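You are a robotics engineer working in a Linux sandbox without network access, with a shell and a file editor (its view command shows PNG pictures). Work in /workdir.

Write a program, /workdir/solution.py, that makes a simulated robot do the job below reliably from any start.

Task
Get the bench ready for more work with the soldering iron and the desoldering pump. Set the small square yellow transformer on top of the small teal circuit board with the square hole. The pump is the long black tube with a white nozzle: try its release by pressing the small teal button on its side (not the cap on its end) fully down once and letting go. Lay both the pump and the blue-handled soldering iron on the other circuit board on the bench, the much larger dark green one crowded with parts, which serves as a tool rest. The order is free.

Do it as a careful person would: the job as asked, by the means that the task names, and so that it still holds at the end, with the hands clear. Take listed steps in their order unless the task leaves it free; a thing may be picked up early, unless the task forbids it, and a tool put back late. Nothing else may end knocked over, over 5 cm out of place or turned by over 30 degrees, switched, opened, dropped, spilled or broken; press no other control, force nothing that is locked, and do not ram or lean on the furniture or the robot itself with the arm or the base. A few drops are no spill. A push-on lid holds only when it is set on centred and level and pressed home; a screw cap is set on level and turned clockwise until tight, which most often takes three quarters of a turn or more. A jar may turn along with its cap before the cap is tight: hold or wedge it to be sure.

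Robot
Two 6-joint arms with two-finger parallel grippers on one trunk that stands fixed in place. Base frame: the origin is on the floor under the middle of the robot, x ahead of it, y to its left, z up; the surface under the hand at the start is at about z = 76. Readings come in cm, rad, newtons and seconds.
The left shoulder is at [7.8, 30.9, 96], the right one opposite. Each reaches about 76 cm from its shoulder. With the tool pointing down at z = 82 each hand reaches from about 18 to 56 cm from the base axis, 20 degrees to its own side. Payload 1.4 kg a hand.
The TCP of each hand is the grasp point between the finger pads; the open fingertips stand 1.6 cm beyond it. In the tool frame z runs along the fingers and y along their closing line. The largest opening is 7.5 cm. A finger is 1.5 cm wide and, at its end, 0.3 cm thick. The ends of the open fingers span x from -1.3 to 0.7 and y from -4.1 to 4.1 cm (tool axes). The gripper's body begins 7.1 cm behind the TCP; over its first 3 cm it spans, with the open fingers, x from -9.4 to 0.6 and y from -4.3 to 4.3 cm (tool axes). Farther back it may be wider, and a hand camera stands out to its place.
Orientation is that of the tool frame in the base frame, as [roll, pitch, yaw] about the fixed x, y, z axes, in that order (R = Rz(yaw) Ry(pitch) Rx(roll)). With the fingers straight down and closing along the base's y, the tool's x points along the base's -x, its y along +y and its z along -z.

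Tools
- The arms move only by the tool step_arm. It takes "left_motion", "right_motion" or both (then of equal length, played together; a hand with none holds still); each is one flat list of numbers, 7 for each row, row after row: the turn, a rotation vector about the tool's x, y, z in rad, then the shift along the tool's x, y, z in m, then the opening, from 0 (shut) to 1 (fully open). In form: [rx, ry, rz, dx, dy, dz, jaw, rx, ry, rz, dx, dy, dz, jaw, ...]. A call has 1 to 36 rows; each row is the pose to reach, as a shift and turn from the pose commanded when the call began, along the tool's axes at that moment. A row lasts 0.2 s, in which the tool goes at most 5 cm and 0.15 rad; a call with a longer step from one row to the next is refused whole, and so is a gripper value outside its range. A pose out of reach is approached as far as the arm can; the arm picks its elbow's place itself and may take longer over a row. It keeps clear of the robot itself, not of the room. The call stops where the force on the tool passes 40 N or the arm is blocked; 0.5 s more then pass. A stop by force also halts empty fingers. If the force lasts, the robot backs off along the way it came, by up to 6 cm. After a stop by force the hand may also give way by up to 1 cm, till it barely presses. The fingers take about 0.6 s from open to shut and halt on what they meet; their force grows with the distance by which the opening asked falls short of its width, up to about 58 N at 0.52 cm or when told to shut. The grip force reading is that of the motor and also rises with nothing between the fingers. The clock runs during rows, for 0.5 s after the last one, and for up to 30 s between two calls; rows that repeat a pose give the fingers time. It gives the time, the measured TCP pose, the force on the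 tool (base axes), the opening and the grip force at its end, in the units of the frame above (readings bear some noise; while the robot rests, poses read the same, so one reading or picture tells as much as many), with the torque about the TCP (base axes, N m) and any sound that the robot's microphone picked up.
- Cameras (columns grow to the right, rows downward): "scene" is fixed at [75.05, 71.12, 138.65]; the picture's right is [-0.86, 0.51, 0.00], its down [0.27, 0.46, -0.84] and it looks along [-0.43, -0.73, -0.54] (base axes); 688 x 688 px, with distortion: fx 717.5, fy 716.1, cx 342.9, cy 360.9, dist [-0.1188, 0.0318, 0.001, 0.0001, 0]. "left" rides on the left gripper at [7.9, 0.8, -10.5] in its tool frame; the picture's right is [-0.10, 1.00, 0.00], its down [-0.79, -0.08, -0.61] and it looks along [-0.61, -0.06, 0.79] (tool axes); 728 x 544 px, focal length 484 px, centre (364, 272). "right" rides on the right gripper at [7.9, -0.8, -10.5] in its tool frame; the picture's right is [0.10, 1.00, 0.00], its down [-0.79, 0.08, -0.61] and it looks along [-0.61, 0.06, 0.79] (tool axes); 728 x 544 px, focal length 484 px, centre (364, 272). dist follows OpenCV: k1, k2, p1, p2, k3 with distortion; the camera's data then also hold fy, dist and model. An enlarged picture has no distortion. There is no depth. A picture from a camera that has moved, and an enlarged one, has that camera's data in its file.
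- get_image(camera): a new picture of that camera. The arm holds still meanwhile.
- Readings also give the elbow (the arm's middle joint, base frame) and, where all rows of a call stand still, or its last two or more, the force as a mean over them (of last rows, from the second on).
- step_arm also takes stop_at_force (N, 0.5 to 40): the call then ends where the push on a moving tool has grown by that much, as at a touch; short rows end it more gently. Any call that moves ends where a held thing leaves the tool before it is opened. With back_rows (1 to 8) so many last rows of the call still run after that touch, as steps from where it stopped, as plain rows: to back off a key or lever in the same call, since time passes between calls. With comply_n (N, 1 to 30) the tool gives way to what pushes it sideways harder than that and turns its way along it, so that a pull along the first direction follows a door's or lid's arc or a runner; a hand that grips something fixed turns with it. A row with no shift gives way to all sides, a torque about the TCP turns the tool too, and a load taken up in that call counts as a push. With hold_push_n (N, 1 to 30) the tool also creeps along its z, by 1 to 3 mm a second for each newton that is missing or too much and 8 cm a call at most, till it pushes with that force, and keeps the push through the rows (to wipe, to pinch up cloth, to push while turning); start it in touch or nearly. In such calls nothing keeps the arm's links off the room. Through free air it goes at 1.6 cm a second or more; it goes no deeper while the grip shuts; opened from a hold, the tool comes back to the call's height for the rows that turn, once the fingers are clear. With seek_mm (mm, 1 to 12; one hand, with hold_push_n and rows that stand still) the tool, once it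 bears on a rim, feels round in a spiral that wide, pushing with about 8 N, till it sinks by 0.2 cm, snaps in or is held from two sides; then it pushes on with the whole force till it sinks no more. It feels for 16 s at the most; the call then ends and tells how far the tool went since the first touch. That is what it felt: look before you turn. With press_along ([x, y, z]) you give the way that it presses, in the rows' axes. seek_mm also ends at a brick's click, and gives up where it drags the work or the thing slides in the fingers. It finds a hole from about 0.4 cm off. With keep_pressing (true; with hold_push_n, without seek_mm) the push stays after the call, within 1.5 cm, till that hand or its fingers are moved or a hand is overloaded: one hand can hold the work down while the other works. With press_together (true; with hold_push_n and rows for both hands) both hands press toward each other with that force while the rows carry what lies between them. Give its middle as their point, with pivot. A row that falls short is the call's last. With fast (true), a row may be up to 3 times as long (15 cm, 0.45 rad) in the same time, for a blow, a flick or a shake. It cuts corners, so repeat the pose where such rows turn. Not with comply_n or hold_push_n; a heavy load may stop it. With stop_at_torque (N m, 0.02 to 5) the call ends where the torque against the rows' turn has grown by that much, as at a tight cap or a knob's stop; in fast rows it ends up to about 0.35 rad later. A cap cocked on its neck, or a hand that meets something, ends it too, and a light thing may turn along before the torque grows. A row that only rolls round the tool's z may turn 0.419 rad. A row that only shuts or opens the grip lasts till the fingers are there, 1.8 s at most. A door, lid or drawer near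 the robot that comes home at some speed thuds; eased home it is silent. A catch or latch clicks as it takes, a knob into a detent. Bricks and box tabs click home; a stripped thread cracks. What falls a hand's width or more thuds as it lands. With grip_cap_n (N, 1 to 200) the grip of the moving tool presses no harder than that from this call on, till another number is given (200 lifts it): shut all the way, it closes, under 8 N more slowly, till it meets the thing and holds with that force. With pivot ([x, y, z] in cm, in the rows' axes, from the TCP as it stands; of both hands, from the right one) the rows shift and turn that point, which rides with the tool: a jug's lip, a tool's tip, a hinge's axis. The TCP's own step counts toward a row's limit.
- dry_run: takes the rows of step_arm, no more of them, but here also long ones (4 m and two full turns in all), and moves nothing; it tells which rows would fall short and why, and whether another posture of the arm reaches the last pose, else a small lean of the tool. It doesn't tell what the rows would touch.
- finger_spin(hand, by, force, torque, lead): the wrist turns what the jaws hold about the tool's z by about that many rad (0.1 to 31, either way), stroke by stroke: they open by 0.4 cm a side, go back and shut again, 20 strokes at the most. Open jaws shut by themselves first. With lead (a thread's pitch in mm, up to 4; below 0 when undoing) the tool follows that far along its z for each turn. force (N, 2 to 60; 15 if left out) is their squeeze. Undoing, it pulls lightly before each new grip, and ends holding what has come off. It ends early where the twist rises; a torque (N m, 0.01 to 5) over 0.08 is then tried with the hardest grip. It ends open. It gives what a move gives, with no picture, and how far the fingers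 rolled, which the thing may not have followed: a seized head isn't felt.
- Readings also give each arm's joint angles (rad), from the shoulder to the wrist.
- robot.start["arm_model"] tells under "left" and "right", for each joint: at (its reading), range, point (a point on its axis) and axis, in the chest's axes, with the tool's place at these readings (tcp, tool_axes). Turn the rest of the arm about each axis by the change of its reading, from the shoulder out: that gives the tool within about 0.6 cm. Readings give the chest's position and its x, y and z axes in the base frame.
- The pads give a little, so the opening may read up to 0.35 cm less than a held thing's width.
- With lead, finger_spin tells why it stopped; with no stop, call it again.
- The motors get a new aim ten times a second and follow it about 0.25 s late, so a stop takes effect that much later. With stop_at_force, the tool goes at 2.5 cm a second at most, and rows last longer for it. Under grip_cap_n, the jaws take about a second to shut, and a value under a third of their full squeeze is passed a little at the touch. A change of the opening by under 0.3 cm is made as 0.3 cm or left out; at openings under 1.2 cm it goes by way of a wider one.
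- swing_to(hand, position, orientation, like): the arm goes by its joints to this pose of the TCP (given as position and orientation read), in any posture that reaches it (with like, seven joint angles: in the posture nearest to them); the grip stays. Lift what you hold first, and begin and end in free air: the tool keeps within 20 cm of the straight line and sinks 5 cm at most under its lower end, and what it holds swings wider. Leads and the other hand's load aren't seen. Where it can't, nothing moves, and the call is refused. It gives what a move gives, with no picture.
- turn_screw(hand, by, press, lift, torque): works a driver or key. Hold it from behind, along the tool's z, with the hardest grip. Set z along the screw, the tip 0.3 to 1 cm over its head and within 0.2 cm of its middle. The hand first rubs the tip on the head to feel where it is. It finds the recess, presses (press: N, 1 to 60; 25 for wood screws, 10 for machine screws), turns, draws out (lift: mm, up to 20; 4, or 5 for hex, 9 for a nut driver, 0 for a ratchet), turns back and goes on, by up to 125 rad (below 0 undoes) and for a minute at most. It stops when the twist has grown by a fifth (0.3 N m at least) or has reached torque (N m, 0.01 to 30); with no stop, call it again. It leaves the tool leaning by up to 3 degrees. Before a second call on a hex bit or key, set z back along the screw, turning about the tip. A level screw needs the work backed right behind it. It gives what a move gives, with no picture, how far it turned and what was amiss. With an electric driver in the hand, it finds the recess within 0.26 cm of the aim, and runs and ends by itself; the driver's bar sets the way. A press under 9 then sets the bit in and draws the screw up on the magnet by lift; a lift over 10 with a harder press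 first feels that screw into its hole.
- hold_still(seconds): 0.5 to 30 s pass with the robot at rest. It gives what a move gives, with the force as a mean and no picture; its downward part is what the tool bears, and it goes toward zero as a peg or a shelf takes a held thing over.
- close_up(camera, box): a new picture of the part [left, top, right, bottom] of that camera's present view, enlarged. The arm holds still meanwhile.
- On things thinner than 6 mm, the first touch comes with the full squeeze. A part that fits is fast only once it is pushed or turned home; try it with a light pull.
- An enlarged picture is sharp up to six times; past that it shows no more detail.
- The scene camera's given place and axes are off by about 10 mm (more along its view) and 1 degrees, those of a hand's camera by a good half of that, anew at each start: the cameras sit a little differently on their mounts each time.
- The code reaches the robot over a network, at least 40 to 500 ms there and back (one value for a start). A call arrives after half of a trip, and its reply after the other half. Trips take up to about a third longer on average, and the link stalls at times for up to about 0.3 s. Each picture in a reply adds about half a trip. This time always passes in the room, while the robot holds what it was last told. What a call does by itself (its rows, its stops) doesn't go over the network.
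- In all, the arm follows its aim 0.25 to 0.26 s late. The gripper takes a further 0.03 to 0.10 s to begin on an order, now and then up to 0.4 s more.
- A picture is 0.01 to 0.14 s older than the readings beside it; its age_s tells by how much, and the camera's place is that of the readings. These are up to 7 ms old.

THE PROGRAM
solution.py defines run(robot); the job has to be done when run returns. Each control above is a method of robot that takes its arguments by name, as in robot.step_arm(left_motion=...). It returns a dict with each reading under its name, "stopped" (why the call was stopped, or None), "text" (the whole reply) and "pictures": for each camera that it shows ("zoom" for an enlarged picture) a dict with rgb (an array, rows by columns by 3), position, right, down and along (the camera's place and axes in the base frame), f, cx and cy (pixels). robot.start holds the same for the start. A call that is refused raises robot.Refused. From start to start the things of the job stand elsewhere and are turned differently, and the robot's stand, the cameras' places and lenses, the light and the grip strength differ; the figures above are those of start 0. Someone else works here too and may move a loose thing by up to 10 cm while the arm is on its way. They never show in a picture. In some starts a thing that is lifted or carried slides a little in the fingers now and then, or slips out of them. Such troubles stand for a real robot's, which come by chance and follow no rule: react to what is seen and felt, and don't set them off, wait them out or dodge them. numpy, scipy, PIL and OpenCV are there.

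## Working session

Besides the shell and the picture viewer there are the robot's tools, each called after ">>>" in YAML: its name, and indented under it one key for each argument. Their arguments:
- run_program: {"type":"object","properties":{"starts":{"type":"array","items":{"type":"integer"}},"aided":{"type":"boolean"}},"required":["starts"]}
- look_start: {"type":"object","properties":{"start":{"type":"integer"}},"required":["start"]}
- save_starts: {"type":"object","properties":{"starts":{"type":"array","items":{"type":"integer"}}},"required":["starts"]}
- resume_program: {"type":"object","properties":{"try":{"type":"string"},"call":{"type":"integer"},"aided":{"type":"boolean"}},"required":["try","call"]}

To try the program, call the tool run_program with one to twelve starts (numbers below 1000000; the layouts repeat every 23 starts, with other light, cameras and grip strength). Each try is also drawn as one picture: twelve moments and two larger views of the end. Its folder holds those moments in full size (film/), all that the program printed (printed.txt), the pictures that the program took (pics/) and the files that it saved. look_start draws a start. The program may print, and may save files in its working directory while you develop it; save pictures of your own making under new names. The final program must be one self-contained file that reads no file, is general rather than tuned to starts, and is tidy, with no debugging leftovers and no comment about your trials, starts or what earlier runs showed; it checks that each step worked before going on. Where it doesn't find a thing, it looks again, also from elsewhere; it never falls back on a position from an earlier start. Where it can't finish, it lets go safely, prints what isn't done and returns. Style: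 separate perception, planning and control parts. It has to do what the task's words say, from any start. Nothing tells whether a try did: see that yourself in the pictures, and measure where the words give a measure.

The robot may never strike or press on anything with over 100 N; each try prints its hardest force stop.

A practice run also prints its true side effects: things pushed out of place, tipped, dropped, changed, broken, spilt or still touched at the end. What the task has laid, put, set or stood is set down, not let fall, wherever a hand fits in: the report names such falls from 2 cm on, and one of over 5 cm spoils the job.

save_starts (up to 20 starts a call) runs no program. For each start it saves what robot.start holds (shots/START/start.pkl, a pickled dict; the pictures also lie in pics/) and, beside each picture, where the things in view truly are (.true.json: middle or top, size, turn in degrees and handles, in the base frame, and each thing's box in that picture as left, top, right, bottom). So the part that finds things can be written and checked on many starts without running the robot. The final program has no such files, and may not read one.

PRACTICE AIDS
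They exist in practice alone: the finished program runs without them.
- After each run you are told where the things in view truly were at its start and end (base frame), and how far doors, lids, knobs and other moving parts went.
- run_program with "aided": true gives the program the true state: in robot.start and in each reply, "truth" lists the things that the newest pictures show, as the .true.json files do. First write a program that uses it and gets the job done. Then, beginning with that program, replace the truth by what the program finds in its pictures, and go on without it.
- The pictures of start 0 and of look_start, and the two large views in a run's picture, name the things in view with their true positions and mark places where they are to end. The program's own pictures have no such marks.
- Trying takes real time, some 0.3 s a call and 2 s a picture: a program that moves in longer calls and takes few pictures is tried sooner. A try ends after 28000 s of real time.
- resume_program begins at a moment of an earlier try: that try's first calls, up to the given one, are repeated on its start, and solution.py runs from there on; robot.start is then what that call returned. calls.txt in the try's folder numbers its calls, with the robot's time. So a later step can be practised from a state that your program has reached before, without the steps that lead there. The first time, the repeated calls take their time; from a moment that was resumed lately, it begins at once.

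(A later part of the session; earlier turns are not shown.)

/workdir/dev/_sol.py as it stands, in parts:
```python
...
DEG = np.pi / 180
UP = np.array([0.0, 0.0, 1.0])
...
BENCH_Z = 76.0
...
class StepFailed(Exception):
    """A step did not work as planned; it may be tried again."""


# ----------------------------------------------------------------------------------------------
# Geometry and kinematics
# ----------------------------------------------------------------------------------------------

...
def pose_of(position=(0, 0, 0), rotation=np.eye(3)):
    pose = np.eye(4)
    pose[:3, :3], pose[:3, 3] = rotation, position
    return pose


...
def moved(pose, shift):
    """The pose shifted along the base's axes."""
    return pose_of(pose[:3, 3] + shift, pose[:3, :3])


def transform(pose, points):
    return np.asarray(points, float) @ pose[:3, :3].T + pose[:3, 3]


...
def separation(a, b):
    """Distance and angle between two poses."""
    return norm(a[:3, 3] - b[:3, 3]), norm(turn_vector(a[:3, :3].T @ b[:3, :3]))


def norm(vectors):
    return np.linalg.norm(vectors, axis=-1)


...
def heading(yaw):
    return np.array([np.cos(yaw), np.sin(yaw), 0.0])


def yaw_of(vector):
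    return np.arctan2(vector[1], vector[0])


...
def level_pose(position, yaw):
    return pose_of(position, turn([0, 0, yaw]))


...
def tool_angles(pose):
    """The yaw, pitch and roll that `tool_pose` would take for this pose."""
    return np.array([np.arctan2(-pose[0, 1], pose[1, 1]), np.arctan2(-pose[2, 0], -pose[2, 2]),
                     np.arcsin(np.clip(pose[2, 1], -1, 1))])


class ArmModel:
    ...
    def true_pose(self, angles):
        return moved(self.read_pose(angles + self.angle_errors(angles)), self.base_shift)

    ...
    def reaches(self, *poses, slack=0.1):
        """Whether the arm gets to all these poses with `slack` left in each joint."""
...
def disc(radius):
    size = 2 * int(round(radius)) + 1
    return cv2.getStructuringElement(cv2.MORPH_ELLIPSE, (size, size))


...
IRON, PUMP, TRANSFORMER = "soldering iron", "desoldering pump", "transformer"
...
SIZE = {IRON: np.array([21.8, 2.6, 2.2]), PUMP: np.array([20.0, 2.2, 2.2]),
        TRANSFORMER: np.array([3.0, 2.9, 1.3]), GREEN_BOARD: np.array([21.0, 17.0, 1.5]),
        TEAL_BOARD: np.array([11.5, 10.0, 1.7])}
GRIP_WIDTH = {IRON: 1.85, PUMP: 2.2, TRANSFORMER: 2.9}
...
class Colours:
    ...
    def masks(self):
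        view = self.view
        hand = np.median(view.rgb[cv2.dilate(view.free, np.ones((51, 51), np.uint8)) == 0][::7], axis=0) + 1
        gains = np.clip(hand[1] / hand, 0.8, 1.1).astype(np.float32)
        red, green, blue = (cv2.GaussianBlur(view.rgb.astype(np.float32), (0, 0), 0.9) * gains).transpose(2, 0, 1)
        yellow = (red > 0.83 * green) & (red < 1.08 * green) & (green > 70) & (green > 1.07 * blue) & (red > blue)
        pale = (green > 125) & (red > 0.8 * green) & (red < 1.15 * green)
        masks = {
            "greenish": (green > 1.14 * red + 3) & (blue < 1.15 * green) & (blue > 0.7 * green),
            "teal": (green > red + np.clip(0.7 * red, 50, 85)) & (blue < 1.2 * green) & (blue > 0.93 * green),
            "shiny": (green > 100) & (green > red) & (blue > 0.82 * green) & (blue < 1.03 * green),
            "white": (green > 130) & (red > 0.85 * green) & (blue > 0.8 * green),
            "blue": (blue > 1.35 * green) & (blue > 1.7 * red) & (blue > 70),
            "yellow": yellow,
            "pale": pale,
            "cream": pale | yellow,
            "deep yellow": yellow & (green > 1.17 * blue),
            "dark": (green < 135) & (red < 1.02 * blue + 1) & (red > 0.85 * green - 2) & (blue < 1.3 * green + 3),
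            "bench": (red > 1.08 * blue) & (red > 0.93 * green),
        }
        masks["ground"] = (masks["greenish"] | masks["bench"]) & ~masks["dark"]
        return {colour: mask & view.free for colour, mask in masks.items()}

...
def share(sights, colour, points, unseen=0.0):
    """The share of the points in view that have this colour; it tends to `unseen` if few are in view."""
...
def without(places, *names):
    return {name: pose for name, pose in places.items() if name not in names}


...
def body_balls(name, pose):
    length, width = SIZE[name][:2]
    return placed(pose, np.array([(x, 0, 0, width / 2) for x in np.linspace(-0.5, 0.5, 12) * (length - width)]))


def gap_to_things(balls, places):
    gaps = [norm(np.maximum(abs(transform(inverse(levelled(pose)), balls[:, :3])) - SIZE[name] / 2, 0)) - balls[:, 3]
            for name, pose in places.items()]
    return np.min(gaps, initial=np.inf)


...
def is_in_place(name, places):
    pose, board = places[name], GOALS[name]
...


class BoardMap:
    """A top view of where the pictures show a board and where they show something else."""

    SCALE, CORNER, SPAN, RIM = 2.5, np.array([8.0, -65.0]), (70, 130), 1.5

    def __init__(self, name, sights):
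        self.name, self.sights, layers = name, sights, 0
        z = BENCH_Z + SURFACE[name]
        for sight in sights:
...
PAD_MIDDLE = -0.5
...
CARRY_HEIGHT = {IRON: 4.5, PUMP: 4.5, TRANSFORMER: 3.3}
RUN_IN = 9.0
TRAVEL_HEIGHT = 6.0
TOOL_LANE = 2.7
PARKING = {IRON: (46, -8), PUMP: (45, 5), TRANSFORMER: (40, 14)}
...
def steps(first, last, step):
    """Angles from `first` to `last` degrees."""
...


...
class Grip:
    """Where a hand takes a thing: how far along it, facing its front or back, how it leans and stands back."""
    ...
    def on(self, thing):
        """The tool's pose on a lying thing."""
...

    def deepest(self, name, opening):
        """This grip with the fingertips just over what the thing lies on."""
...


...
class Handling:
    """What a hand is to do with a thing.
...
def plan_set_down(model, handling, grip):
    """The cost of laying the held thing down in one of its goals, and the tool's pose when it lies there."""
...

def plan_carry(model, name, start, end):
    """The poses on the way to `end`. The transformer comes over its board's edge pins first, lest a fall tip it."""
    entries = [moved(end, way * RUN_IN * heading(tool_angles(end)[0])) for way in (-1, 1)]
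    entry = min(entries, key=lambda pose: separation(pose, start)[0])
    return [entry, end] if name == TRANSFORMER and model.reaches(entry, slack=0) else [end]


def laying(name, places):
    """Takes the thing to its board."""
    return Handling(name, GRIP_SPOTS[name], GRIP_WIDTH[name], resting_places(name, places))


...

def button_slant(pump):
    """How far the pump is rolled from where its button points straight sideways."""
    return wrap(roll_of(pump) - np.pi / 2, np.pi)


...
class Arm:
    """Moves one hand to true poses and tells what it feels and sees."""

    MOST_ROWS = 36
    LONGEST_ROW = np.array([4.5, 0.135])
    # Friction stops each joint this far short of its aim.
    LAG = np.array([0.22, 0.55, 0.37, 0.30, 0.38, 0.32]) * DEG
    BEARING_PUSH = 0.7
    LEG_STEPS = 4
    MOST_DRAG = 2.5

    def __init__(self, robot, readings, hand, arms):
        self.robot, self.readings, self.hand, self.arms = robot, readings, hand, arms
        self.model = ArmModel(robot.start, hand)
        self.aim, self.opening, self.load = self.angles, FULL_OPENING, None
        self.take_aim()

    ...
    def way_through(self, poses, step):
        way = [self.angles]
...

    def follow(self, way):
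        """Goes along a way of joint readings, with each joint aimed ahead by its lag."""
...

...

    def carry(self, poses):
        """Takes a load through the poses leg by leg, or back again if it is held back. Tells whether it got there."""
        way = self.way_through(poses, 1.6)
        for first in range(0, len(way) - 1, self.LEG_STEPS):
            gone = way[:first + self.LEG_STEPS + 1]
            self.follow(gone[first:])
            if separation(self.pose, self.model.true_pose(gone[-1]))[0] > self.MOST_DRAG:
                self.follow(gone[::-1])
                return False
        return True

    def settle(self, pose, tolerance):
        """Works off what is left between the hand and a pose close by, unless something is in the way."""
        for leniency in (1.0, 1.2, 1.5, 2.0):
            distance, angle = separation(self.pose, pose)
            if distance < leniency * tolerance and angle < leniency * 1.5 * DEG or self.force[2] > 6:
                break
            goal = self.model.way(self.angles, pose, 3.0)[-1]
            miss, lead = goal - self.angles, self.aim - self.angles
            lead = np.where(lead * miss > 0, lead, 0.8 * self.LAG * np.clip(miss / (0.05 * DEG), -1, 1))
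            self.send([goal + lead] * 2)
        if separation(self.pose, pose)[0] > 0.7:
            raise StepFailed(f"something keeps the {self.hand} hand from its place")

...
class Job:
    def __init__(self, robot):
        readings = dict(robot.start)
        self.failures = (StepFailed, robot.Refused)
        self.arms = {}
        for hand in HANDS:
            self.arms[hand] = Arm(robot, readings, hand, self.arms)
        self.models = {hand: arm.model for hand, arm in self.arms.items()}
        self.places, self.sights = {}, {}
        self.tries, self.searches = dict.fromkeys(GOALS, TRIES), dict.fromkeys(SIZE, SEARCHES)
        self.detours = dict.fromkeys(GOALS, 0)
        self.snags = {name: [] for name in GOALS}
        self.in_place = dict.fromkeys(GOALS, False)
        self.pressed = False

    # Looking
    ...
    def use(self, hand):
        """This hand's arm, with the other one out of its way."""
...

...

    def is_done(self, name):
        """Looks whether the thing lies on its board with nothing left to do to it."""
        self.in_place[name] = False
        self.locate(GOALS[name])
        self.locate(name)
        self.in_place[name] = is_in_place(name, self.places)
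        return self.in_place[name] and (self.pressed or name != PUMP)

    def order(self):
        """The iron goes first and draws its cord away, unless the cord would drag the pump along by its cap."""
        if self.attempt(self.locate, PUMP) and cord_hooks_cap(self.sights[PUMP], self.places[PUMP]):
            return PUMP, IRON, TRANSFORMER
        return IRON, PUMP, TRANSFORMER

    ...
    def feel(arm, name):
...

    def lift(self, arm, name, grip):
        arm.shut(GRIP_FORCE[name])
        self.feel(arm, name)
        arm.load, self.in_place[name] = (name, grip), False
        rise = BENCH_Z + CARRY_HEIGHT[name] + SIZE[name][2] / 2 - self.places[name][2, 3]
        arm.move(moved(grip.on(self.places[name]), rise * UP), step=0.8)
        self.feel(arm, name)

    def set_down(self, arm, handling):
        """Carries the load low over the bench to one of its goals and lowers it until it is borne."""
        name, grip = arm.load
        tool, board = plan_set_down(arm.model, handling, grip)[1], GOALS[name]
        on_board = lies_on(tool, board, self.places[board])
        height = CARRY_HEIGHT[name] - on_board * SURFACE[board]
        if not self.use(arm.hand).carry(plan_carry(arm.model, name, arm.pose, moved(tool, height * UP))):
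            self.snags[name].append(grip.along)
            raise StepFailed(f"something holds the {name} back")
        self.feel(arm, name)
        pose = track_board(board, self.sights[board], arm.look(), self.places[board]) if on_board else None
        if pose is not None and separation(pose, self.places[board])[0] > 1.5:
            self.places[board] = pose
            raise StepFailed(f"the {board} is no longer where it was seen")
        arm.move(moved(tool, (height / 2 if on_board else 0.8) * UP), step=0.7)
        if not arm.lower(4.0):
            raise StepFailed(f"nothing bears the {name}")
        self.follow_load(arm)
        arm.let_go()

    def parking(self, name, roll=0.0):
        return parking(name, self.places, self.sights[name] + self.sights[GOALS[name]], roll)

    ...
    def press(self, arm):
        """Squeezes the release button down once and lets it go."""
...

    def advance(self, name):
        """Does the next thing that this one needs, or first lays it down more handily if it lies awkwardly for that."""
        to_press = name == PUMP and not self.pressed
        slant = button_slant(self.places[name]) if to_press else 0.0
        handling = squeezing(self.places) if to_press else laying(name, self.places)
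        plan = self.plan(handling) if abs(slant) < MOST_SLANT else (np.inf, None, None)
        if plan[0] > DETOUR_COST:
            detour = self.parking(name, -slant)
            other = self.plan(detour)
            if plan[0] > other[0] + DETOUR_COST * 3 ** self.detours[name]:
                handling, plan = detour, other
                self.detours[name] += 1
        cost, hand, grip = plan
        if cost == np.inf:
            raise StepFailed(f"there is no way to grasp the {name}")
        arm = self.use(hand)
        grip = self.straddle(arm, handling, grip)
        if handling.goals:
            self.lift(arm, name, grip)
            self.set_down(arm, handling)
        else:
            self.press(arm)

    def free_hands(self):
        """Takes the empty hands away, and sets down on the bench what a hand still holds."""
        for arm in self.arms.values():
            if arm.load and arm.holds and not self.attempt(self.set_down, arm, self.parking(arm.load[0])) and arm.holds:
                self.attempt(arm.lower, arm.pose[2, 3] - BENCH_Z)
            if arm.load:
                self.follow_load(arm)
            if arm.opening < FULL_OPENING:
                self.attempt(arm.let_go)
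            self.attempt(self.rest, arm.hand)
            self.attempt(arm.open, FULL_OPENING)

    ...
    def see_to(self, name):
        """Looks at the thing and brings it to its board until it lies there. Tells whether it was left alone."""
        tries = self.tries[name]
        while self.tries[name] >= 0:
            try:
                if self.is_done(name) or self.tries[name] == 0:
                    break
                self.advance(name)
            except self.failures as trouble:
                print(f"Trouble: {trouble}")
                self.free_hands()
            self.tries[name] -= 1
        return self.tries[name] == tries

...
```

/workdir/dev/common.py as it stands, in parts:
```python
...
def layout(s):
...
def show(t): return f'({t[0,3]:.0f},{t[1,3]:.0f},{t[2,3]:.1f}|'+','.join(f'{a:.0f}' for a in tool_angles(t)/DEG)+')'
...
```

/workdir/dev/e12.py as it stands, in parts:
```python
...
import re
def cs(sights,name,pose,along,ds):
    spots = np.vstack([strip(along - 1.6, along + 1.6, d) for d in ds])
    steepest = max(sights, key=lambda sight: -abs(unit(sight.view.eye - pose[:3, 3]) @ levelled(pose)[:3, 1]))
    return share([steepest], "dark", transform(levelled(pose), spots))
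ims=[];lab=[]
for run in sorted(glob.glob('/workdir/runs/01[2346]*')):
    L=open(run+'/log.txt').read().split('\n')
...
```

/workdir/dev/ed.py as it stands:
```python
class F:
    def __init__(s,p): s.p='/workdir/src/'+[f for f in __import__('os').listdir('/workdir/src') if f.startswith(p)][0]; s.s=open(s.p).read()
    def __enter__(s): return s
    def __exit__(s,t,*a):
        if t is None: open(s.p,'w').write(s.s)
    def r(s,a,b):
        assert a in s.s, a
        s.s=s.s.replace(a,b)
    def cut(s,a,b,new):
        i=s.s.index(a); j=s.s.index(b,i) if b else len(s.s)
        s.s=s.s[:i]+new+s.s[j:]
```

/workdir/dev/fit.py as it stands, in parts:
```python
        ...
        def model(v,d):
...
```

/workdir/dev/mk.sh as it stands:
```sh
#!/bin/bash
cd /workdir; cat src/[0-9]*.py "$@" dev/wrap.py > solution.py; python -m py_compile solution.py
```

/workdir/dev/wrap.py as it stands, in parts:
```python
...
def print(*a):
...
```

View /workdir/dev/m.jpg

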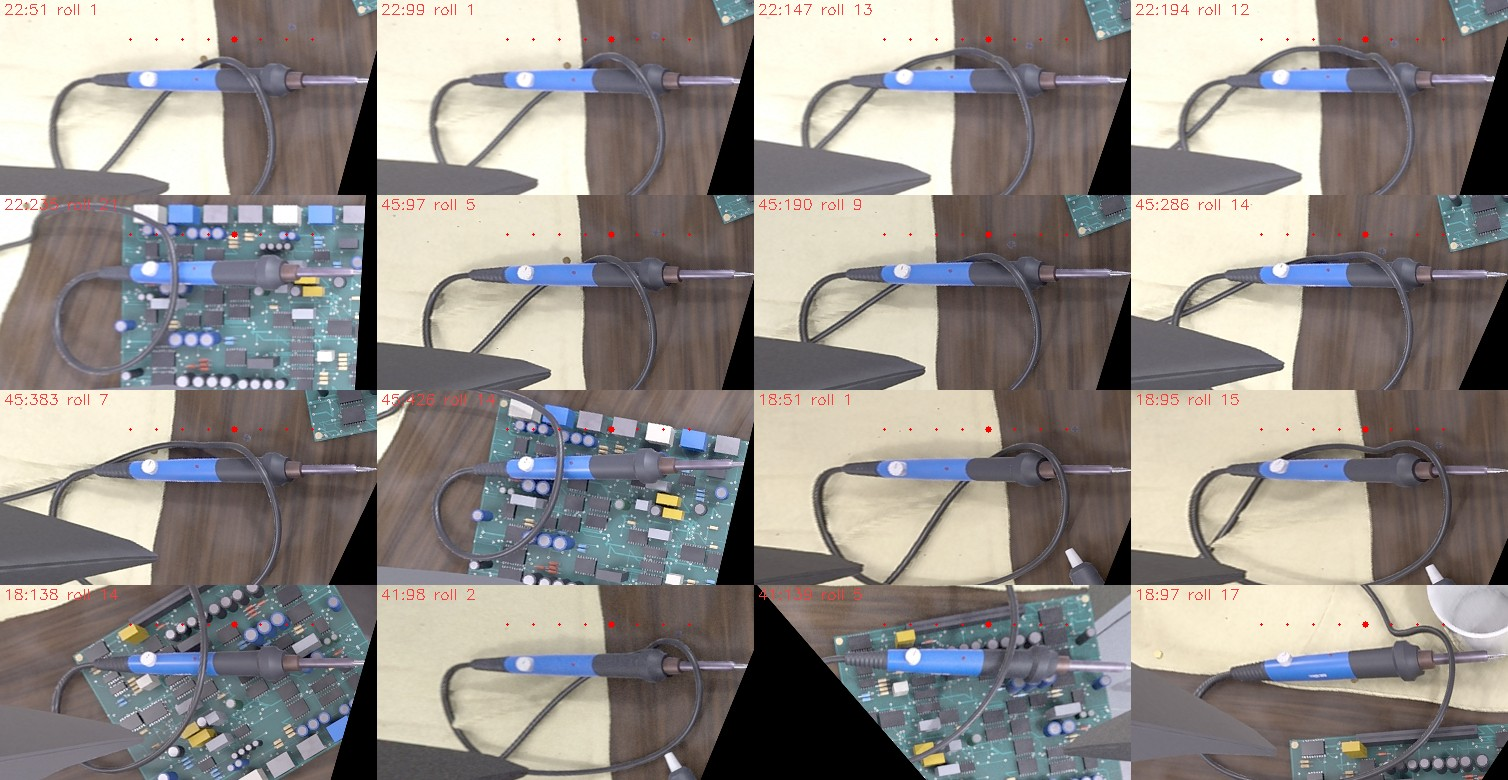

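```bash
cd /workdir/dev; cat > /tmp/e.py <<'E'
from ed import F
with F('10') as f:
    f.r('''it may be tried again."""
''','''it may be tried again."""


class HeldBack(StepFailed):
    """The carried thing does not come along freely."""
''')
with F('30') as f:
    f.r('''        return {colour: mask & view.free''','''        masks["cord"] = masks["dark"] | (green < 0.6 * cv2.morphologyEx(green, cv2.MORPH_CLOSE, disc(7)) - 10)
        return {colour: mask & view.free''')
    f.r('share([steepest], "dark",','share([steepest], "cord",')
    f.r('''class BoardMap:''','''def tools_cross(places):
    """Whether one of the two tools lies on the other."""
    if IRON not in places or PUMP not in places:
        return False
    iron, pump = (transform(places[name], np.linspace([-9, 0, 0], [9, 0, 0], 40))[:, :2] for name in (IRON, PUMP))
    return norm(iron[:, None] - pump).min() < 0.6


class BoardMap:''')
with F('40') as f:
    f.r('RUN_IN = 9.0\n','RUN_IN = 9.0\nSIDE_STEP = 4.5\n')
    f.cut('def plan_carry','def laying','''def plan_carry(model, name, start, end, places):
    """The poses on the way to `end`.

    The transformer comes over its board's edge pins first, lest a fall tip it. The pump comes up to the iron
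    from the side, lest its cap hook the cord.
    """
    entries = []
    if name == TRANSFORMER:
        entries = [moved(end, way * RUN_IN * heading(tool_angles(end)[0])) for way in (-1, 1)]
        entries.sort(key=lambda pose: separation(pose, start)[0])
    elif name == PUMP and IRON in places and separation(end, places[IRON])[0] < 4 * TOOL_LANE:
        entries = [moved(end, way * SIDE_STEP * heading(tool_angles(end)[0] + np.pi / 2)) for way in (-1, 1)]
        entries.sort(key=lambda pose: -separation(pose, places[IRON])[0])
    return [entry for entry in entries[:1] if model.reaches(entry, slack=0)] + [end]


''')
    f.r('''def button_slant''','''def turning(name, places, grip, tool):
    """Lays the held thing down under the hand, across the way it lay, which takes it off a cord that was under it."""
    pad, goals = transform(tool, [PAD_MIDDLE, 0, grip.setback]), []
    for angle in steps(-105, 105, 15):
        pose = level_pose((*pad[:2], BENCH_Z + SIZE[name][2] / 2), yaw_of(places[name][:3, 0]) + angle)
        pose = pose @ pose_of((-grip.along, 0, 0))
        gap = gap_to_things(body_balls(name, pose), without(places, name))
        goals.append((7 * (1 - abs(np.sin(angle))) + 2 * max(0, 2.5 - gap), pose))
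    return Handling(name, {}, GRIP_WIDTH[name], goals)


def button_slant''')
with F('50') as f:
    f.r('LEG_STEPS = 4','LEG_STEPS = 3')
    f.cut('    def carry(self','    def settle','''    def carry(self, poses):
        """Takes a load through the poses leg by leg, and gives way if something holds it back."""
        way = self.way_through(poses, 1.6)
        for first in range(0, len(way) - 1, self.LEG_STEPS):
            gone = way[:first + self.LEG_STEPS + 1]
            self.follow(gone[first:])
            if separation(self.pose, self.model.true_pose(gone[-1]))[0] > self.MOST_DRAG:
                self.follow(gone[::-1][:2 * self.LEG_STEPS + 1])
                raise HeldBack(f"something holds the {self.hand} hand back")

''')
with F('60') as f:
    f.cut('        if not self.use(arm.hand).carry','        self.feel(arm, name)\n        pose = track','''        self.use(arm.hand).carry(plan_carry(arm.model, name, arm.pose, moved(tool, height * UP), self.places))
''')
    f.cut('''        if handling.goals:
            self.lift''','    def free_hands','''        if handling.goals:
            self.shift(arm, handling, grip)
        else:
            self.press(arm)

''')
    f.r('''    def parking(self''','''    def shift(self, arm, handling, grip):
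        """Takes the thing to one of its goals, or lays it down again if the fingers have caught the cord with it."""
        self.lift(arm, handling.name, grip)
        try:
            self.set_down(arm, handling)
        except HeldBack as trouble:
            print(f"Trouble: {trouble}")
            self.snags[handling.name].append(grip.along)
            self.set_down(arm, turning(handling.name, self.places, grip, arm.pose))

    def parking(self''')
    f.r('''        arm.load, self.in_place[name] = (name, grip), False
''','''        arm.load, self.in_place[name] = (name, grip), False
        self.upper_tool = self.upper_tool if name == TRANSFORMER else name
''')
    f.r('''        self.pressed = False
''','''        self.pressed, self.upper_tool = False, None
''')
    f.cut('''        self.in_place[name] = is_in_place''','    def order','''        if name != TRANSFORMER and self.upper_tool and tools_cross(self.places):
            return name != self.upper_tool
        self.in_place[name] = is_in_place(name, self.places)
        return self.in_place[name] and (self.pressed or name != PUMP)

''')
    f.r('''    def is_done(self, name):
        """Looks whether the thing lies on its board with nothing left to do to it."""''','''    def may_stay(self, name):
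        """Looks whether the thing is done with and on its board, or has to wait since the other tool lies on it."""''')
    f.r('self.is_done(','self.may_stay(')
E
./py /tmp/e.py; sed -i 's/"dark", transform(levelled(pose), spots)/"cord", transform(levelled(pose), spots)/; s/01\[2346\]/01[2367]/' e12.py; ./py e12.py | grep -v "0.   0.   0.   0.  \]\|0. 0. 0. 0. 0."; cat > e15.py <<'E'
from common import *
for s,pos,g in ((18,(61,-10),Grip(0.3,np.pi,35*DEG,0)),(18,(62,-7),Grip(-0.7,np.pi,35*DEG,5*DEG)),(22,(56,-8),Grip(-3.6,np.pi,25*DEG,0)),(22,(58,-6),Grip(-3.6,np.pi,25*DEG,0))):
    M,P=layout(s); g=g.deepest(IRON,2.2); tool=g.on(P[IRON]); tool[:2,3]=pos
    h=turning(IRON,P,g,tool); c,t=plan_set_down(M['right'],h,g); print(s,round(c,2),show(t),[round(float(x[0]),1) for x in h.goals])
E
./py e15.py
```

```text
012_start11 58 [0.04 0.01 0.   0.   0.  ] G(0.3,0,10,0) 1.73
013_start15 58 [0.05 0.01 0.   0.   0.  ] G(0.3,0,20,5) 1.74
013_start18 58 [0.08 0.05 0.07 0.08 0.07] G(0.3,180,35,0) 1.83
013_start18 97 [0.04 0.   0.01 0.08 0.12] G(0.3,0,0,20) 1.76
013_start20 58 [0.04 0.03 0.01 0.   0.  ] G(0.3,180,30,0) 1.78
013_start22 58 [0.12 0.1  0.11 0.07 0.03] G(0.3,180,20,0) 1.87
013_start22 98 [0.16 0.15 0.03 0.   0.  ] G(-0.7,180,15,0) 1.69
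016_start35 58 [0.03 0.01 0.01 0.01 0.  ] G(0.3,180,35,5) 1.79
016_start36 58 [0.04 0.01 0.   0.   0.  ] G(0.3,0,25,5) 1.75
016_start37 58 [0.11 0.04 0.   0.   0.  ] G(0.3,0,10,0) 1.74
016_start38 58 [0.04 0.03 0.   0.   0.  ] G(0.3,0,20,5) 1.74
016_start41 58 [0.08 0.04 0.07 0.08 0.07] G(0.3,180,35,0) 1.98
016_start41 120 [0.23 0.14 0.11 0.11 0.  ] G(-0.7,0,15,-20) 1.67
016_start41 150 [0.62 0.4  0.19 0.14 0.15] G(-0.7,0,15,-20) 1.67
016_start41 192 [0.33 0.22 0.15 0.19 0.22] G(-0.7,0,0,0) 1.71
016_start41 431 [0.41 0.45 0.47 0.44 0.42] G(0.3,0,10,0) 1.58
016_start41 455 [0.71 0.53 0.47 0.3  0.33] G(-2.2,0,5,0) 1.58
016_start43 58 [0.04 0.01 0.03 0.   0.  ] G(0.3,180,30,0) 1.75
017_start18 51 [0.1  0.05 0.04 0.11 0.08] G(-0.7,180,35,5) 1.81
017_start18 95 [0.16 0.16 0.12 0.16 0.16] G(-3.6,180,40,0) 1.51
017_start22 51 [0.14 0.1  0.14 0.11 0.05] G(-3.6,180,25,0) 1.67
017_start22 99 [0.14 0.21 0.18 0.1  0.03] G(1.0,180,15,0) 2.13
017_start22 147 [0.12 0.11 0.15 0.15 0.16] G(-0.7,180,15,0) 1.98
017_start22 194 [0.12 0.15 0.16 0.11 0.03] G(-3.6,180,20,0) 1.52
017_start41 51 [0.1  0.04 0.07 0.08 0.05] G(0.3,180,35,0) 1.83
017_start41 98 [0.   0.   0.03 0.11 0.11] G(-2.2,180,35,0) 1.71
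017_start45 51 [0.15 0.1  0.15 0.11 0.05] G(-3.6,180,25,0) 1.73
017_start45 97 [0.11 0.04 0.07 0.03 0.01] G(0.3,180,15,0) 2.04
017_start45 144 [0.15 0.12 0.18 0.14 0.18] G(-2.2,180,20,0) 2.04
017_start45 190 [0.1  0.11 0.1  0.04 0.  ] G(1.0,180,10,0) 1.9
017_start45 236 [0.16 0.21 0.29 0.33 0.27] G(-0.7,180,10,0) 2.07
017_start45 286 [0.12 0.14 0.15 0.16 0.11] G(-3.6,180,15,0) 1.9
017_start45 334 [0.1  0.14 0.15 0.05 0.  ] G(1.0,180,5,0) 2.01
017_start45 383 [0.14 0.14 0.18 0.23 0.25] G(-2.2,180,15,0) 1.56
18 2.05 (61,-11,77.8|39,35,0) [6.0, 1.1, 1.7, 5.1, 5.6, 3.5, 5.2, 7.0, 5.2, 3.5, 2.1, 4.6, 5.2, 0.7, 2.1]
18 1.94 (62,-8,78.0|54,35,-10) [0.2, 0.0, 0.2, 4.3, 9.7, 9.5, 6.6, 7.0, 5.2, 3.5, 2.1, 0.9, 1.1, 0.0, 0.2]
22 0.32 (57,-9,78.0|85,25,-5) [0.2, 0.0, 0.2, 0.9, 2.1, 3.5, 5.2, 8.1, 12.0, 11.1, 9.7, 6.6, 1.1, 0.0, 0.2]
22 1.26 (58,-7,78.1|70,25,-10) [0.2, 0.0, 0.2, 0.9, 2.1, 3.5, 5.2, 7.0, 8.7, 8.9, 5.9, 1.5, 0.2, 0.0, 0.2]
```

```bash
cd /workdir/dev; cat > /tmp/e.py <<'E'
from ed import F
with F('60') as f:
    f.r('sum(max(0, 2.5 - abs(along - snag)) for','sum(max(0, 1 - abs(along - snag) / 2.5) for')
E
./py /tmp/e.py; ./mk.sh
```

```text
(no output)
```

>>> run_program:
  starts: [41,45,64,68,87,91,50,46]
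  aided: true

```text
start 41: the program ran to its end; ended at 1055 s after 562 calls; force stops 0; side effects: none; picture: runs/018_start41/film.png
truly, at the start (base frame, cm): small transformer middle [36.8, 12.9, 76.6], turned 25.0 degrees; power circuit board middle [37.1, -7.1, 76.9], turned 128.0 degrees; pump release button middle [50.7, 11.0, 78.1], slid to -0.0 (shut 0.0, open 0.2); desoldering pump middle [52.5, 8.6, 77.1], turned -65.0 degrees; wide green scrap board middle [51.5, -31.5, 76.8], turned -78.0 degrees; soldering iron middle [61.9, -7.3, 77.3], turned 174.0 degrees; pump plunger middle [49.2, 15.6, 77.1], slid to -0.0 (shut 0.0, open 4.0); iron temperature wheel middle [67.8, -8.0, 78.2], turned to 25.0 degrees (shut -125.0, open 125.0); white solvent dish middle [69.0, -34.0, 77.7], turned -90.0 degrees; soldering iron cord middle [72.3, -1.9, 76.9]
truly, at the end (base frame, cm): small transformer middle [35.3, -6.2, 78.2], turned 39.0 degrees; power circuit board middle [37.1, -7.1, 76.9], turned 128.0 degrees; desoldering pump middle [48.4, -32.1, 78.2], turned 116.0 degrees; wide green scrap board middle [51.5, -31.5, 76.8], turned -78.0 degrees; soldering iron middle [54.2, -31.3, 77.7], turned -61.0 degrees; iron temperature wheel middle [51.4, -26.0, 78.2], turned to 25.0 degrees (shut -125.0, open 125.0); pump plunger middle [51.8, -39.0, 77.7], slid to -0.0 (shut 0.0, open 4.0)
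truly, parts that move: pump release button slides from 0 (shut) to 2 (open) mm: -0 at the start, -0 to 2 on the way, -0 at the end; pump plunger slides from 0 (shut) to 40 (open) mm: -0 at the start, -0 to -0 on the way, -0 at the end; iron temperature wheel turns from -125 (shut) to 125 (open) degrees: 25 at the start, 25 to 25 on the way, 25 at the end; nipper handle turns from 0 (shut) to 30 (open) degrees: 29.8 at the start, 29.8 to 29.8 on the way, 29.8 at the end; bench outlet switch turns from -12 (shut) to 12 (open) degrees: -12 at the start, -12 to -12 on the way, -12 at the end
562 (2 troubles) The job is done.

start 45: the program ran to its end; ended at 744 s after 375 calls; force stops 0; side effects: none; picture: runs/018_start45/film.png
truly, at the start (base frame, cm): small transformer middle [33.6, 21.6, 76.6], turned 179.0 degrees; power circuit board middle [31.0, 11.7, 76.9], turned 77.0 degrees; pump release button middle [46.2, 17.1, 78.1], slid to -0.0 (shut 0.0, open 0.2); desoldering pump middle [45.5, 14.2, 77.1], turned -114.0 degrees; wide green scrap board middle [38.2, -21.8, 76.8], turned 19.0 degrees; soldering iron middle [54.9, -6.0, 77.3], turned 175.0 degrees; pump plunger middle [48.7, 21.2, 77.1], slid to -0.0 (shut 0.0, open 4.0); iron temperature wheel middle [60.9, -6.5, 78.1], turned to 25.0 degrees (shut -125.0, open 125.0); soldering iron cord middle [67.1, -0.6, 77.0]
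truly, at the end (base frame, cm): small transformer middle [30.8, 14.1, 78.2], turned 78.0 degrees; power circuit board middle [31.0, 11.7, 76.9], turned 77.0 degrees; pump release button middle [40.8, -25.0, 78.9], slid to -0.0 (shut 0.0, open 0.2); desoldering pump middle [38.8, -27.2, 78.0], turned -152.0 degrees; wide green scrap board middle [39.7, -29.5, 76.8], turned 19.0 degrees; soldering iron middle [41.0, -32.3, 78.1], turned -161.0 degrees; iron temperature wheel middle [46.8, -30.5, 78.1], turned to 25.0 degrees (shut -125.0, open 125.0); pump plunger middle [45.5, -23.6, 78.8], slid to -0.0 (shut 0.0, open 4.0); white solvent dish middle [64.0, -34.0, 77.7], turned -90.0 degrees; soldering iron cord middle [62.1, -18.3, 77.3]; large screwdriver middle [76.0, 28.5, 77.1], turned -15.0 degrees
truly, parts that move: pump release button slides from 0 (shut) to 2 (open) mm: -0 at the start, -0 to 2 on the way, -0 at the end; pump plunger slides from 0 (shut) to 40 (open) mm: -0 at the start, -0 to -0 on the way, -0 at the end; iron temperature wheel turns from -125 (shut) to 125 (open) degrees: 25 at the start, 25 to 25 on the way, 25 at the end; nipper handle turns from 0 (shut) to 30 (open) degrees: 29.8 at the start, 29.8 to 29.8 on the way, 29.8 at the end; bench outlet switch turns from -12 (shut) to 12 (open) degrees: -12 at the start, -12 to -12 on the way, -12 at the end
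375 (1 troubles) The job is done.

start 64: the program ran to its end; ended at 935 s after 430 calls; force stops 0; side effects: none; picture: runs/018_start64/film.png
truly, at the start (base frame, cm): small transformer middle [36.8, 12.9, 76.6], turned 25.0 degrees; power circuit board middle [37.1, -7.1, 76.9], turned 128.0 degrees; pump release button middle [50.7, 11.0, 78.1], slid to -0.0 (shut 0.0, open 0.2); desoldering pump middle [52.5, 8.6, 77.1], turned -65.0 degrees; wide green scrap board middle [51.5, -31.5, 76.8], turned -78.0 degrees; soldering iron middle [61.9, -7.3, 77.3], turned 174.0 degrees; pump plunger middle [49.2, 15.6, 77.1], slid to -0.0 (shut 0.0, open 4.0)
truly, at the end (base frame, cm): small transformer middle [35.3, -6.0, 78.2], turned 39.0 degrees; power circuit board middle [37.1, -7.1, 76.9], turned 128.0 degrees; pump release button middle [49.5, -34.9, 78.2], slid to -0.0 (shut 0.0, open 0.2); desoldering pump middle [47.8, -32.3, 78.0], turned 104.0 degrees; wide green scrap board middle [51.5, -31.5, 76.8], turned -78.0 degrees; soldering iron middle [54.0, -31.0, 78.3], turned -79.0 degrees; pump plunger middle [49.7, -39.7, 77.0], slid to -0.0 (shut 0.0, open 4.0); iron temperature wheel middle [52.9, -25.1, 78.6], turned to 25.0 degrees (shut -125.0, open 125.0)
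truly, parts that move: pump release button slides from 0 (shut) to 2 (open) mm: -0 at the start, -0 to 2 on the way, -0 at the end; pump plunger slides from 0 (shut) to 40 (open) mm: -0 at the start, -0 to -0 on the way, -0 at the end; iron temperature wheel turns from -125 (shut) to 125 (open) degrees: 25 at the start, 25 to 25 on the way, 25 at the end; nipper handle turns from 0 (shut) to 30 (open) degrees: 29.8 at the start, 29.8 to 29.8 on the way, 29.8 at the end; bench outlet switch turns from -12 (shut) to 12 (open) degrees: -12 at the start, -12 to -12 on the way, -12 at the end
430 (1 troubles) The job is done.

start 68: the program ran to its end; ended at 780 s after 377 calls; force stops 0; side effects: none; picture: runs/018_start68/film.png
truly, at the start (base frame, cm): small transformer middle [33.6, 21.6, 76.6], turned 179.0 degrees; power circuit board middle [31.0, 11.7, 76.9], turned 77.0 degrees; pump release button middle [46.2, 17.1, 78.1], slid to -0.0 (shut 0.0, open 0.2); desoldering pump middle [45.5, 14.2, 77.1], turned -114.0 degrees; wide green scrap board middle [38.2, -21.8, 76.8], turned 19.0 degrees; soldering iron middle [54.9, -6.0, 77.3], turned 175.0 degrees; pump plunger middle [48.7, 21.2, 77.1], slid to -0.0 (shut 0.0, open 4.0); iron temperature wheel middle [60.9, -6.5, 78.1], turned to 25.0 degrees (shut -125.0, open 125.0); soldering iron cord middle [67.1, -0.6, 77.0]; white solvent dish middle [64.0, -34.0, 77.7], turned -90.0 degrees
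truly, at the end (base frame, cm): small transformer middle [30.7, 13.5, 78.2], turned 78.0 degrees; power circuit board middle [31.0, 11.7, 76.9], turned 77.0 degrees; desoldering pump middle [37.3, -19.3, 78.3], turned -151.0 degrees; wide green scrap board middle [38.2, -21.8, 76.8], turned 19.0 degrees; soldering iron middle [37.9, -26.8, 77.8], turned -151.0 degrees; iron temperature wheel middle [43.4, -24.1, 78.0], turned to 25.0 degrees (shut -125.0, open 125.0); white solvent dish middle [64.0, -34.0, 77.7], turned -90.0 degrees; soldering iron cord middle [59.6, -14.1, 77.5]; large screwdriver middle [76.0, 28.5, 77.1], turned -15.0 degrees
truly, parts that move: pump release button slides from 0 (shut) to 2 (open) mm: -0 at the start, -0 to 2 on the way, -0 at the end; pump plunger slides from 0 (shut) to 40 (open) mm: -0 at the start, -0 to -0 on the way, -0 at the end; iron temperature wheel turns from -125 (shut) to 125 (open) degrees: 25 at the start, 25 to 25 on the way, 25 at the end; nipper handle turns from 0 (shut) to 30 (open) degrees: 29.8 at the start, 29.8 to 29.8 on the way, 29.8 at the end; bench outlet switch turns from -12 (shut) to 12 (open) degrees: -12 at the start, -12 to -12 on the way, -12 at the end
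377 (1 troubles) The job is done.

start 87: the program ran to its end; ended at 908 s after 496 calls; force stops 0; side effects: none; picture: runs/018_start87/film.png
truly, at the start (base frame, cm): small transformer middle [36.8, 12.9, 76.6], turned 25.0 degrees; power circuit board middle [37.1, -7.1, 76.9], turned 128.0 degrees; pump release button middle [50.7, 11.0, 78.1], slid to -0.0 (shut 0.0, open 0.2); desoldering pump middle [52.5, 8.6, 77.1], turned -65.0 degrees; wide green scrap board middle [51.5, -31.5, 76.8], turned -78.0 degrees; soldering iron middle [61.9, -7.3, 77.3], turned 174.0 degrees; pump plunger middle [49.2, 15.6, 77.1], slid to -0.0 (shut 0.0, open 4.0); iron temperature wheel middle [67.8, -8.0, 78.2], turned to 25.0 degrees (shut -125.0, open 125.0); white solvent dish middle [69.0, -34.0, 77.7], turned -90.0 degrees
truly, at the end (base frame, cm): small transformer middle [35.0, -6.1, 78.2], turned 39.0 degrees; power circuit board middle [37.1, -7.1, 76.9], turned 128.0 degrees; pump release button middle [50.1, -34.8, 77.5], slid to -0.0 (shut 0.0, open 0.2); desoldering pump middle [48.3, -32.3, 78.0], turned 104.0 degrees; wide green scrap board middle [51.3, -31.5, 76.8], turned -78.0 degrees; soldering iron middle [54.4, -30.6, 78.4], turned -71.0 degrees; pump plunger middle [50.1, -39.8, 77.0], slid to -0.0 (shut 0.0, open 4.0); iron temperature wheel middle [52.4, -24.9, 78.7], turned to 25.0 degrees (shut -125.0, open 125.0)
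truly, parts that move: pump release button slides from 0 (shut) to 2 (open) mm: -0 at the start, -0 to 2 on the way, -0 at the end; pump plunger slides from 0 (shut) to 40 (open) mm: -0 at the start, -0 to -0 on the way, -0 at the end; iron temperature wheel turns from -125 (shut) to 125 (open) degrees: 25 at the start, 25 to 25 on the way, 25 at the end; nipper handle turns from 0 (shut) to 30 (open) degrees: 29.8 at the start, 29.8 to 29.8 on the way, 29.8 at the end; bench outlet switch turns from -12 (shut) to 12 (open) degrees: -12 at the start, -12 to -12 on the way, -12 at the end
496 (2 troubles) The job is done.

start 91: the program ran to its end; ended at 649 s after 380 calls; force stops 0; side effects: none; picture: runs/018_start91/film.png
truly, at the start (base frame, cm): small transformer middle [33.6, 21.6, 76.6], turned 179.0 degrees; power circuit board middle [31.0, 11.7, 76.9], turned 77.0 degrees; pump release button middle [46.2, 17.1, 78.1], slid to -0.0 (shut 0.0, open 0.2); desoldering pump middle [45.5, 14.2, 77.1], turned -114.0 degrees; wide green scrap board middle [38.2, -21.8, 76.8], turned 19.0 degrees; soldering iron middle [54.9, -6.0, 77.3], turned 175.0 degrees; pump plunger middle [48.7, 21.2, 77.1], slid to -0.0 (shut 0.0, open 4.0); iron temperature wheel middle [60.9, -6.5, 78.1], turned to 25.0 degrees (shut -125.0, open 125.0); large screwdriver middle [76.0, 28.5, 77.1], turned -15.0 degrees; soldering iron cord middle [67.1, -0.6, 77.0]; small screwdriver middle [78.3, 24.2, 76.7], turned -18.0 degrees; white solvent dish middle [64.0, -34.0, 77.7], turned -90.0 degrees
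truly, at the end (base frame, cm): small transformer middle [31.0, 13.8, 78.2], turned 77.0 degrees; power circuit board middle [31.0, 11.7, 76.9], turned 77.0 degrees; pump release button middle [39.2, -16.8, 78.3], slid to -0.0 (shut 0.0, open 0.2); desoldering pump middle [37.4, -19.3, 78.2], turned -148.0 degrees; wide green scrap board middle [38.2, -21.8, 76.8], turned 19.0 degrees; soldering iron middle [37.8, -26.9, 77.8], turned -152.0 degrees; iron temperature wheel middle [43.3, -24.2, 78.1], turned to 25.0 degrees (shut -125.0, open 125.0); white solvent dish middle [64.0, -34.0, 77.7], turned -90.0 degrees; soldering iron cord middle [59.4, -13.7, 77.3]; large screwdriver middle [76.0, 28.5, 77.1], turned -15.0 degrees
truly, parts that move: pump release button slides from 0 (shut) to 2 (open) mm: -0 at the start, -0 to 2 on the way, -0 at the end; pump plunger slides from 0 (shut) to 40 (open) mm: -0 at the start, -0 to -0 on the way, -0 at the end; iron temperature wheel turns from -125 (shut) to 125 (open) degrees: 25 at the start, 25 to 25 on the way, 25 at the end; nipper handle turns from 0 (shut) to 30 (open) degrees: 29.8 at the start, 29.8 to 29.8 on the way, 29.8 at the end; bench outlet switch turns from -12 (shut) to 12 (open) degrees: -12 at the start, -12 to -12 on the way, -12 at the end
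380 (1 troubles) The job is done.

start 50: the program ran to its end; ended at 596 s after 332 calls; force stops 0; side effects: none; picture: runs/018_start50/film.png
truly, at the start (base frame, cm): small transformer middle [44.9, 11.6, 76.6], turned 78.0 degrees; power circuit board middle [36.8, -2.7, 76.9], turned -163.0 degrees; pump release button middle [52.7, 15.1, 78.1], slid to -0.0 (shut 0.0, open 0.2); desoldering pump middle [53.3, 12.2, 77.1], turned -90.0 degrees; wide green scrap board middle [43.1, -25.2, 76.8], turned 46.0 degrees; soldering iron middle [65.5, -7.7, 77.1], turned 173.0 degrees; pump plunger middle [53.3, 19.9, 77.1], slid to -0.0 (shut 0.0, open 4.0); large screwdriver middle [81.0, 28.5, 77.1], turned -15.0 degrees
truly, at the end (base frame, cm): small transformer middle [35.1, -3.9, 78.2], turned -162.0 degrees; power circuit board middle [36.8, -2.7, 76.9], turned -163.0 degrees; desoldering pump middle [41.4, -23.4, 78.1], turned -128.0 degrees; wide green scrap board middle [43.2, -25.0, 76.8], turned 46.0 degrees; soldering iron middle [45.1, -27.6, 78.1], turned -136.0 degrees; iron temperature wheel middle [49.5, -23.4, 78.2], turned to 25.0 degrees (shut -125.0, open 125.0)
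truly, parts that move: pump release button slides from 0 (shut) to 2 (open) mm: -0 at the start, -0 to 2 on the way, -0 at the end; pump plunger slides from 0 (shut) to 40 (open) mm: -0 at the start, -0 to -0 on the way, -0 at the end; iron temperature wheel turns from -125 (shut) to 125 (open) degrees: 25 at the start, 25 to 25 on the way, 25 at the end; nipper handle turns from 0 (shut) to 30 (open) degrees: 29.8 at the start, 29.8 to 29.8 on the way, 29.8 at the end; bench outlet switch turns from -12 (shut) to 12 (open) degrees: -12 at the start, -12 to -12 on the way, -12 at the end
332 (0 troubles) The job is done.

start 46: the program ran to its end; ended at 519 s after 296 calls; force stops 0; side effects: none; picture: runs/018_start46/film.png
truly, at the start (base frame, cm): small transformer middle [38.5, 20.9, 76.6], turned 172.0 degrees; power circuit board middle [33.4, -4.3, 76.9], turned 88.0 degrees; pump release button middle [43.1, 6.1, 78.1], slid to -0.0 (shut 0.0, open 0.2); desoldering pump middle [43.8, 3.2, 77.1], turned -89.0 degrees; wide green scrap board middle [42.1, -36.6, 76.8], turned -95.0 degrees; soldering iron middle [54.3, -12.0, 77.1], turned 1.0 degrees; iron temperature wheel middle [48.3, -12.3, 77.6], turned to 25.0 degrees (shut -125.0, open 125.0); pump plunger middle [43.6, 10.9, 77.1], slid to -0.0 (shut 0.0, open 4.0); soldering iron cord middle [61.0, -1.2, 76.8]
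truly, at the end (base frame, cm): small transformer middle [33.1, -2.2, 78.2], turned 90.0 degrees; power circuit board middle [33.4, -4.3, 76.9], turned 88.0 degrees; pump release button middle [37.4, -38.9, 76.9], slid to -0.0 (shut 0.0, open 0.2); desoldering pump middle [38.4, -36.2, 78.1], turned 84.0 degrees; wide green scrap board middle [42.2, -36.6, 76.8], turned -95.0 degrees; soldering iron middle [44.4, -36.2, 78.1], turned -91.0 degrees; pump plunger middle [37.6, -43.8, 77.3], slid to -0.0 (shut 0.0, open 4.0); iron temperature wheel middle [44.3, -30.2, 78.2], turned to 25.0 degrees (shut -125.0, open 125.0); white solvent dish middle [64.0, -39.0, 77.7], turned -90.0 degrees
truly, parts that move: pump release button slides from 0 (shut) to 2 (open) mm: -0 at the start, -0 to 2 on the way, -0 at the end; iron temperature wheel turns from -125 (shut) to 125 (open) degrees: 25 at the start, 25 to 25 on the way, 25 at the end; pump plunger slides from 0 (shut) to 40 (open) mm: -0 at the start, -0 to -0 on the way, -0 at the end; nipper handle turns from 0 (shut) to 30 (open) degrees: 29.8 at the start, 29.8 to 29.8 on the way, 29.8 at the end; tweezer leaf turns from 0 (shut) to 3 (open) degrees: 3.2 at the start, 3.2 to 3.2 on the way, 3.2 at the end
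296 (0 troubles) The job is done.
```

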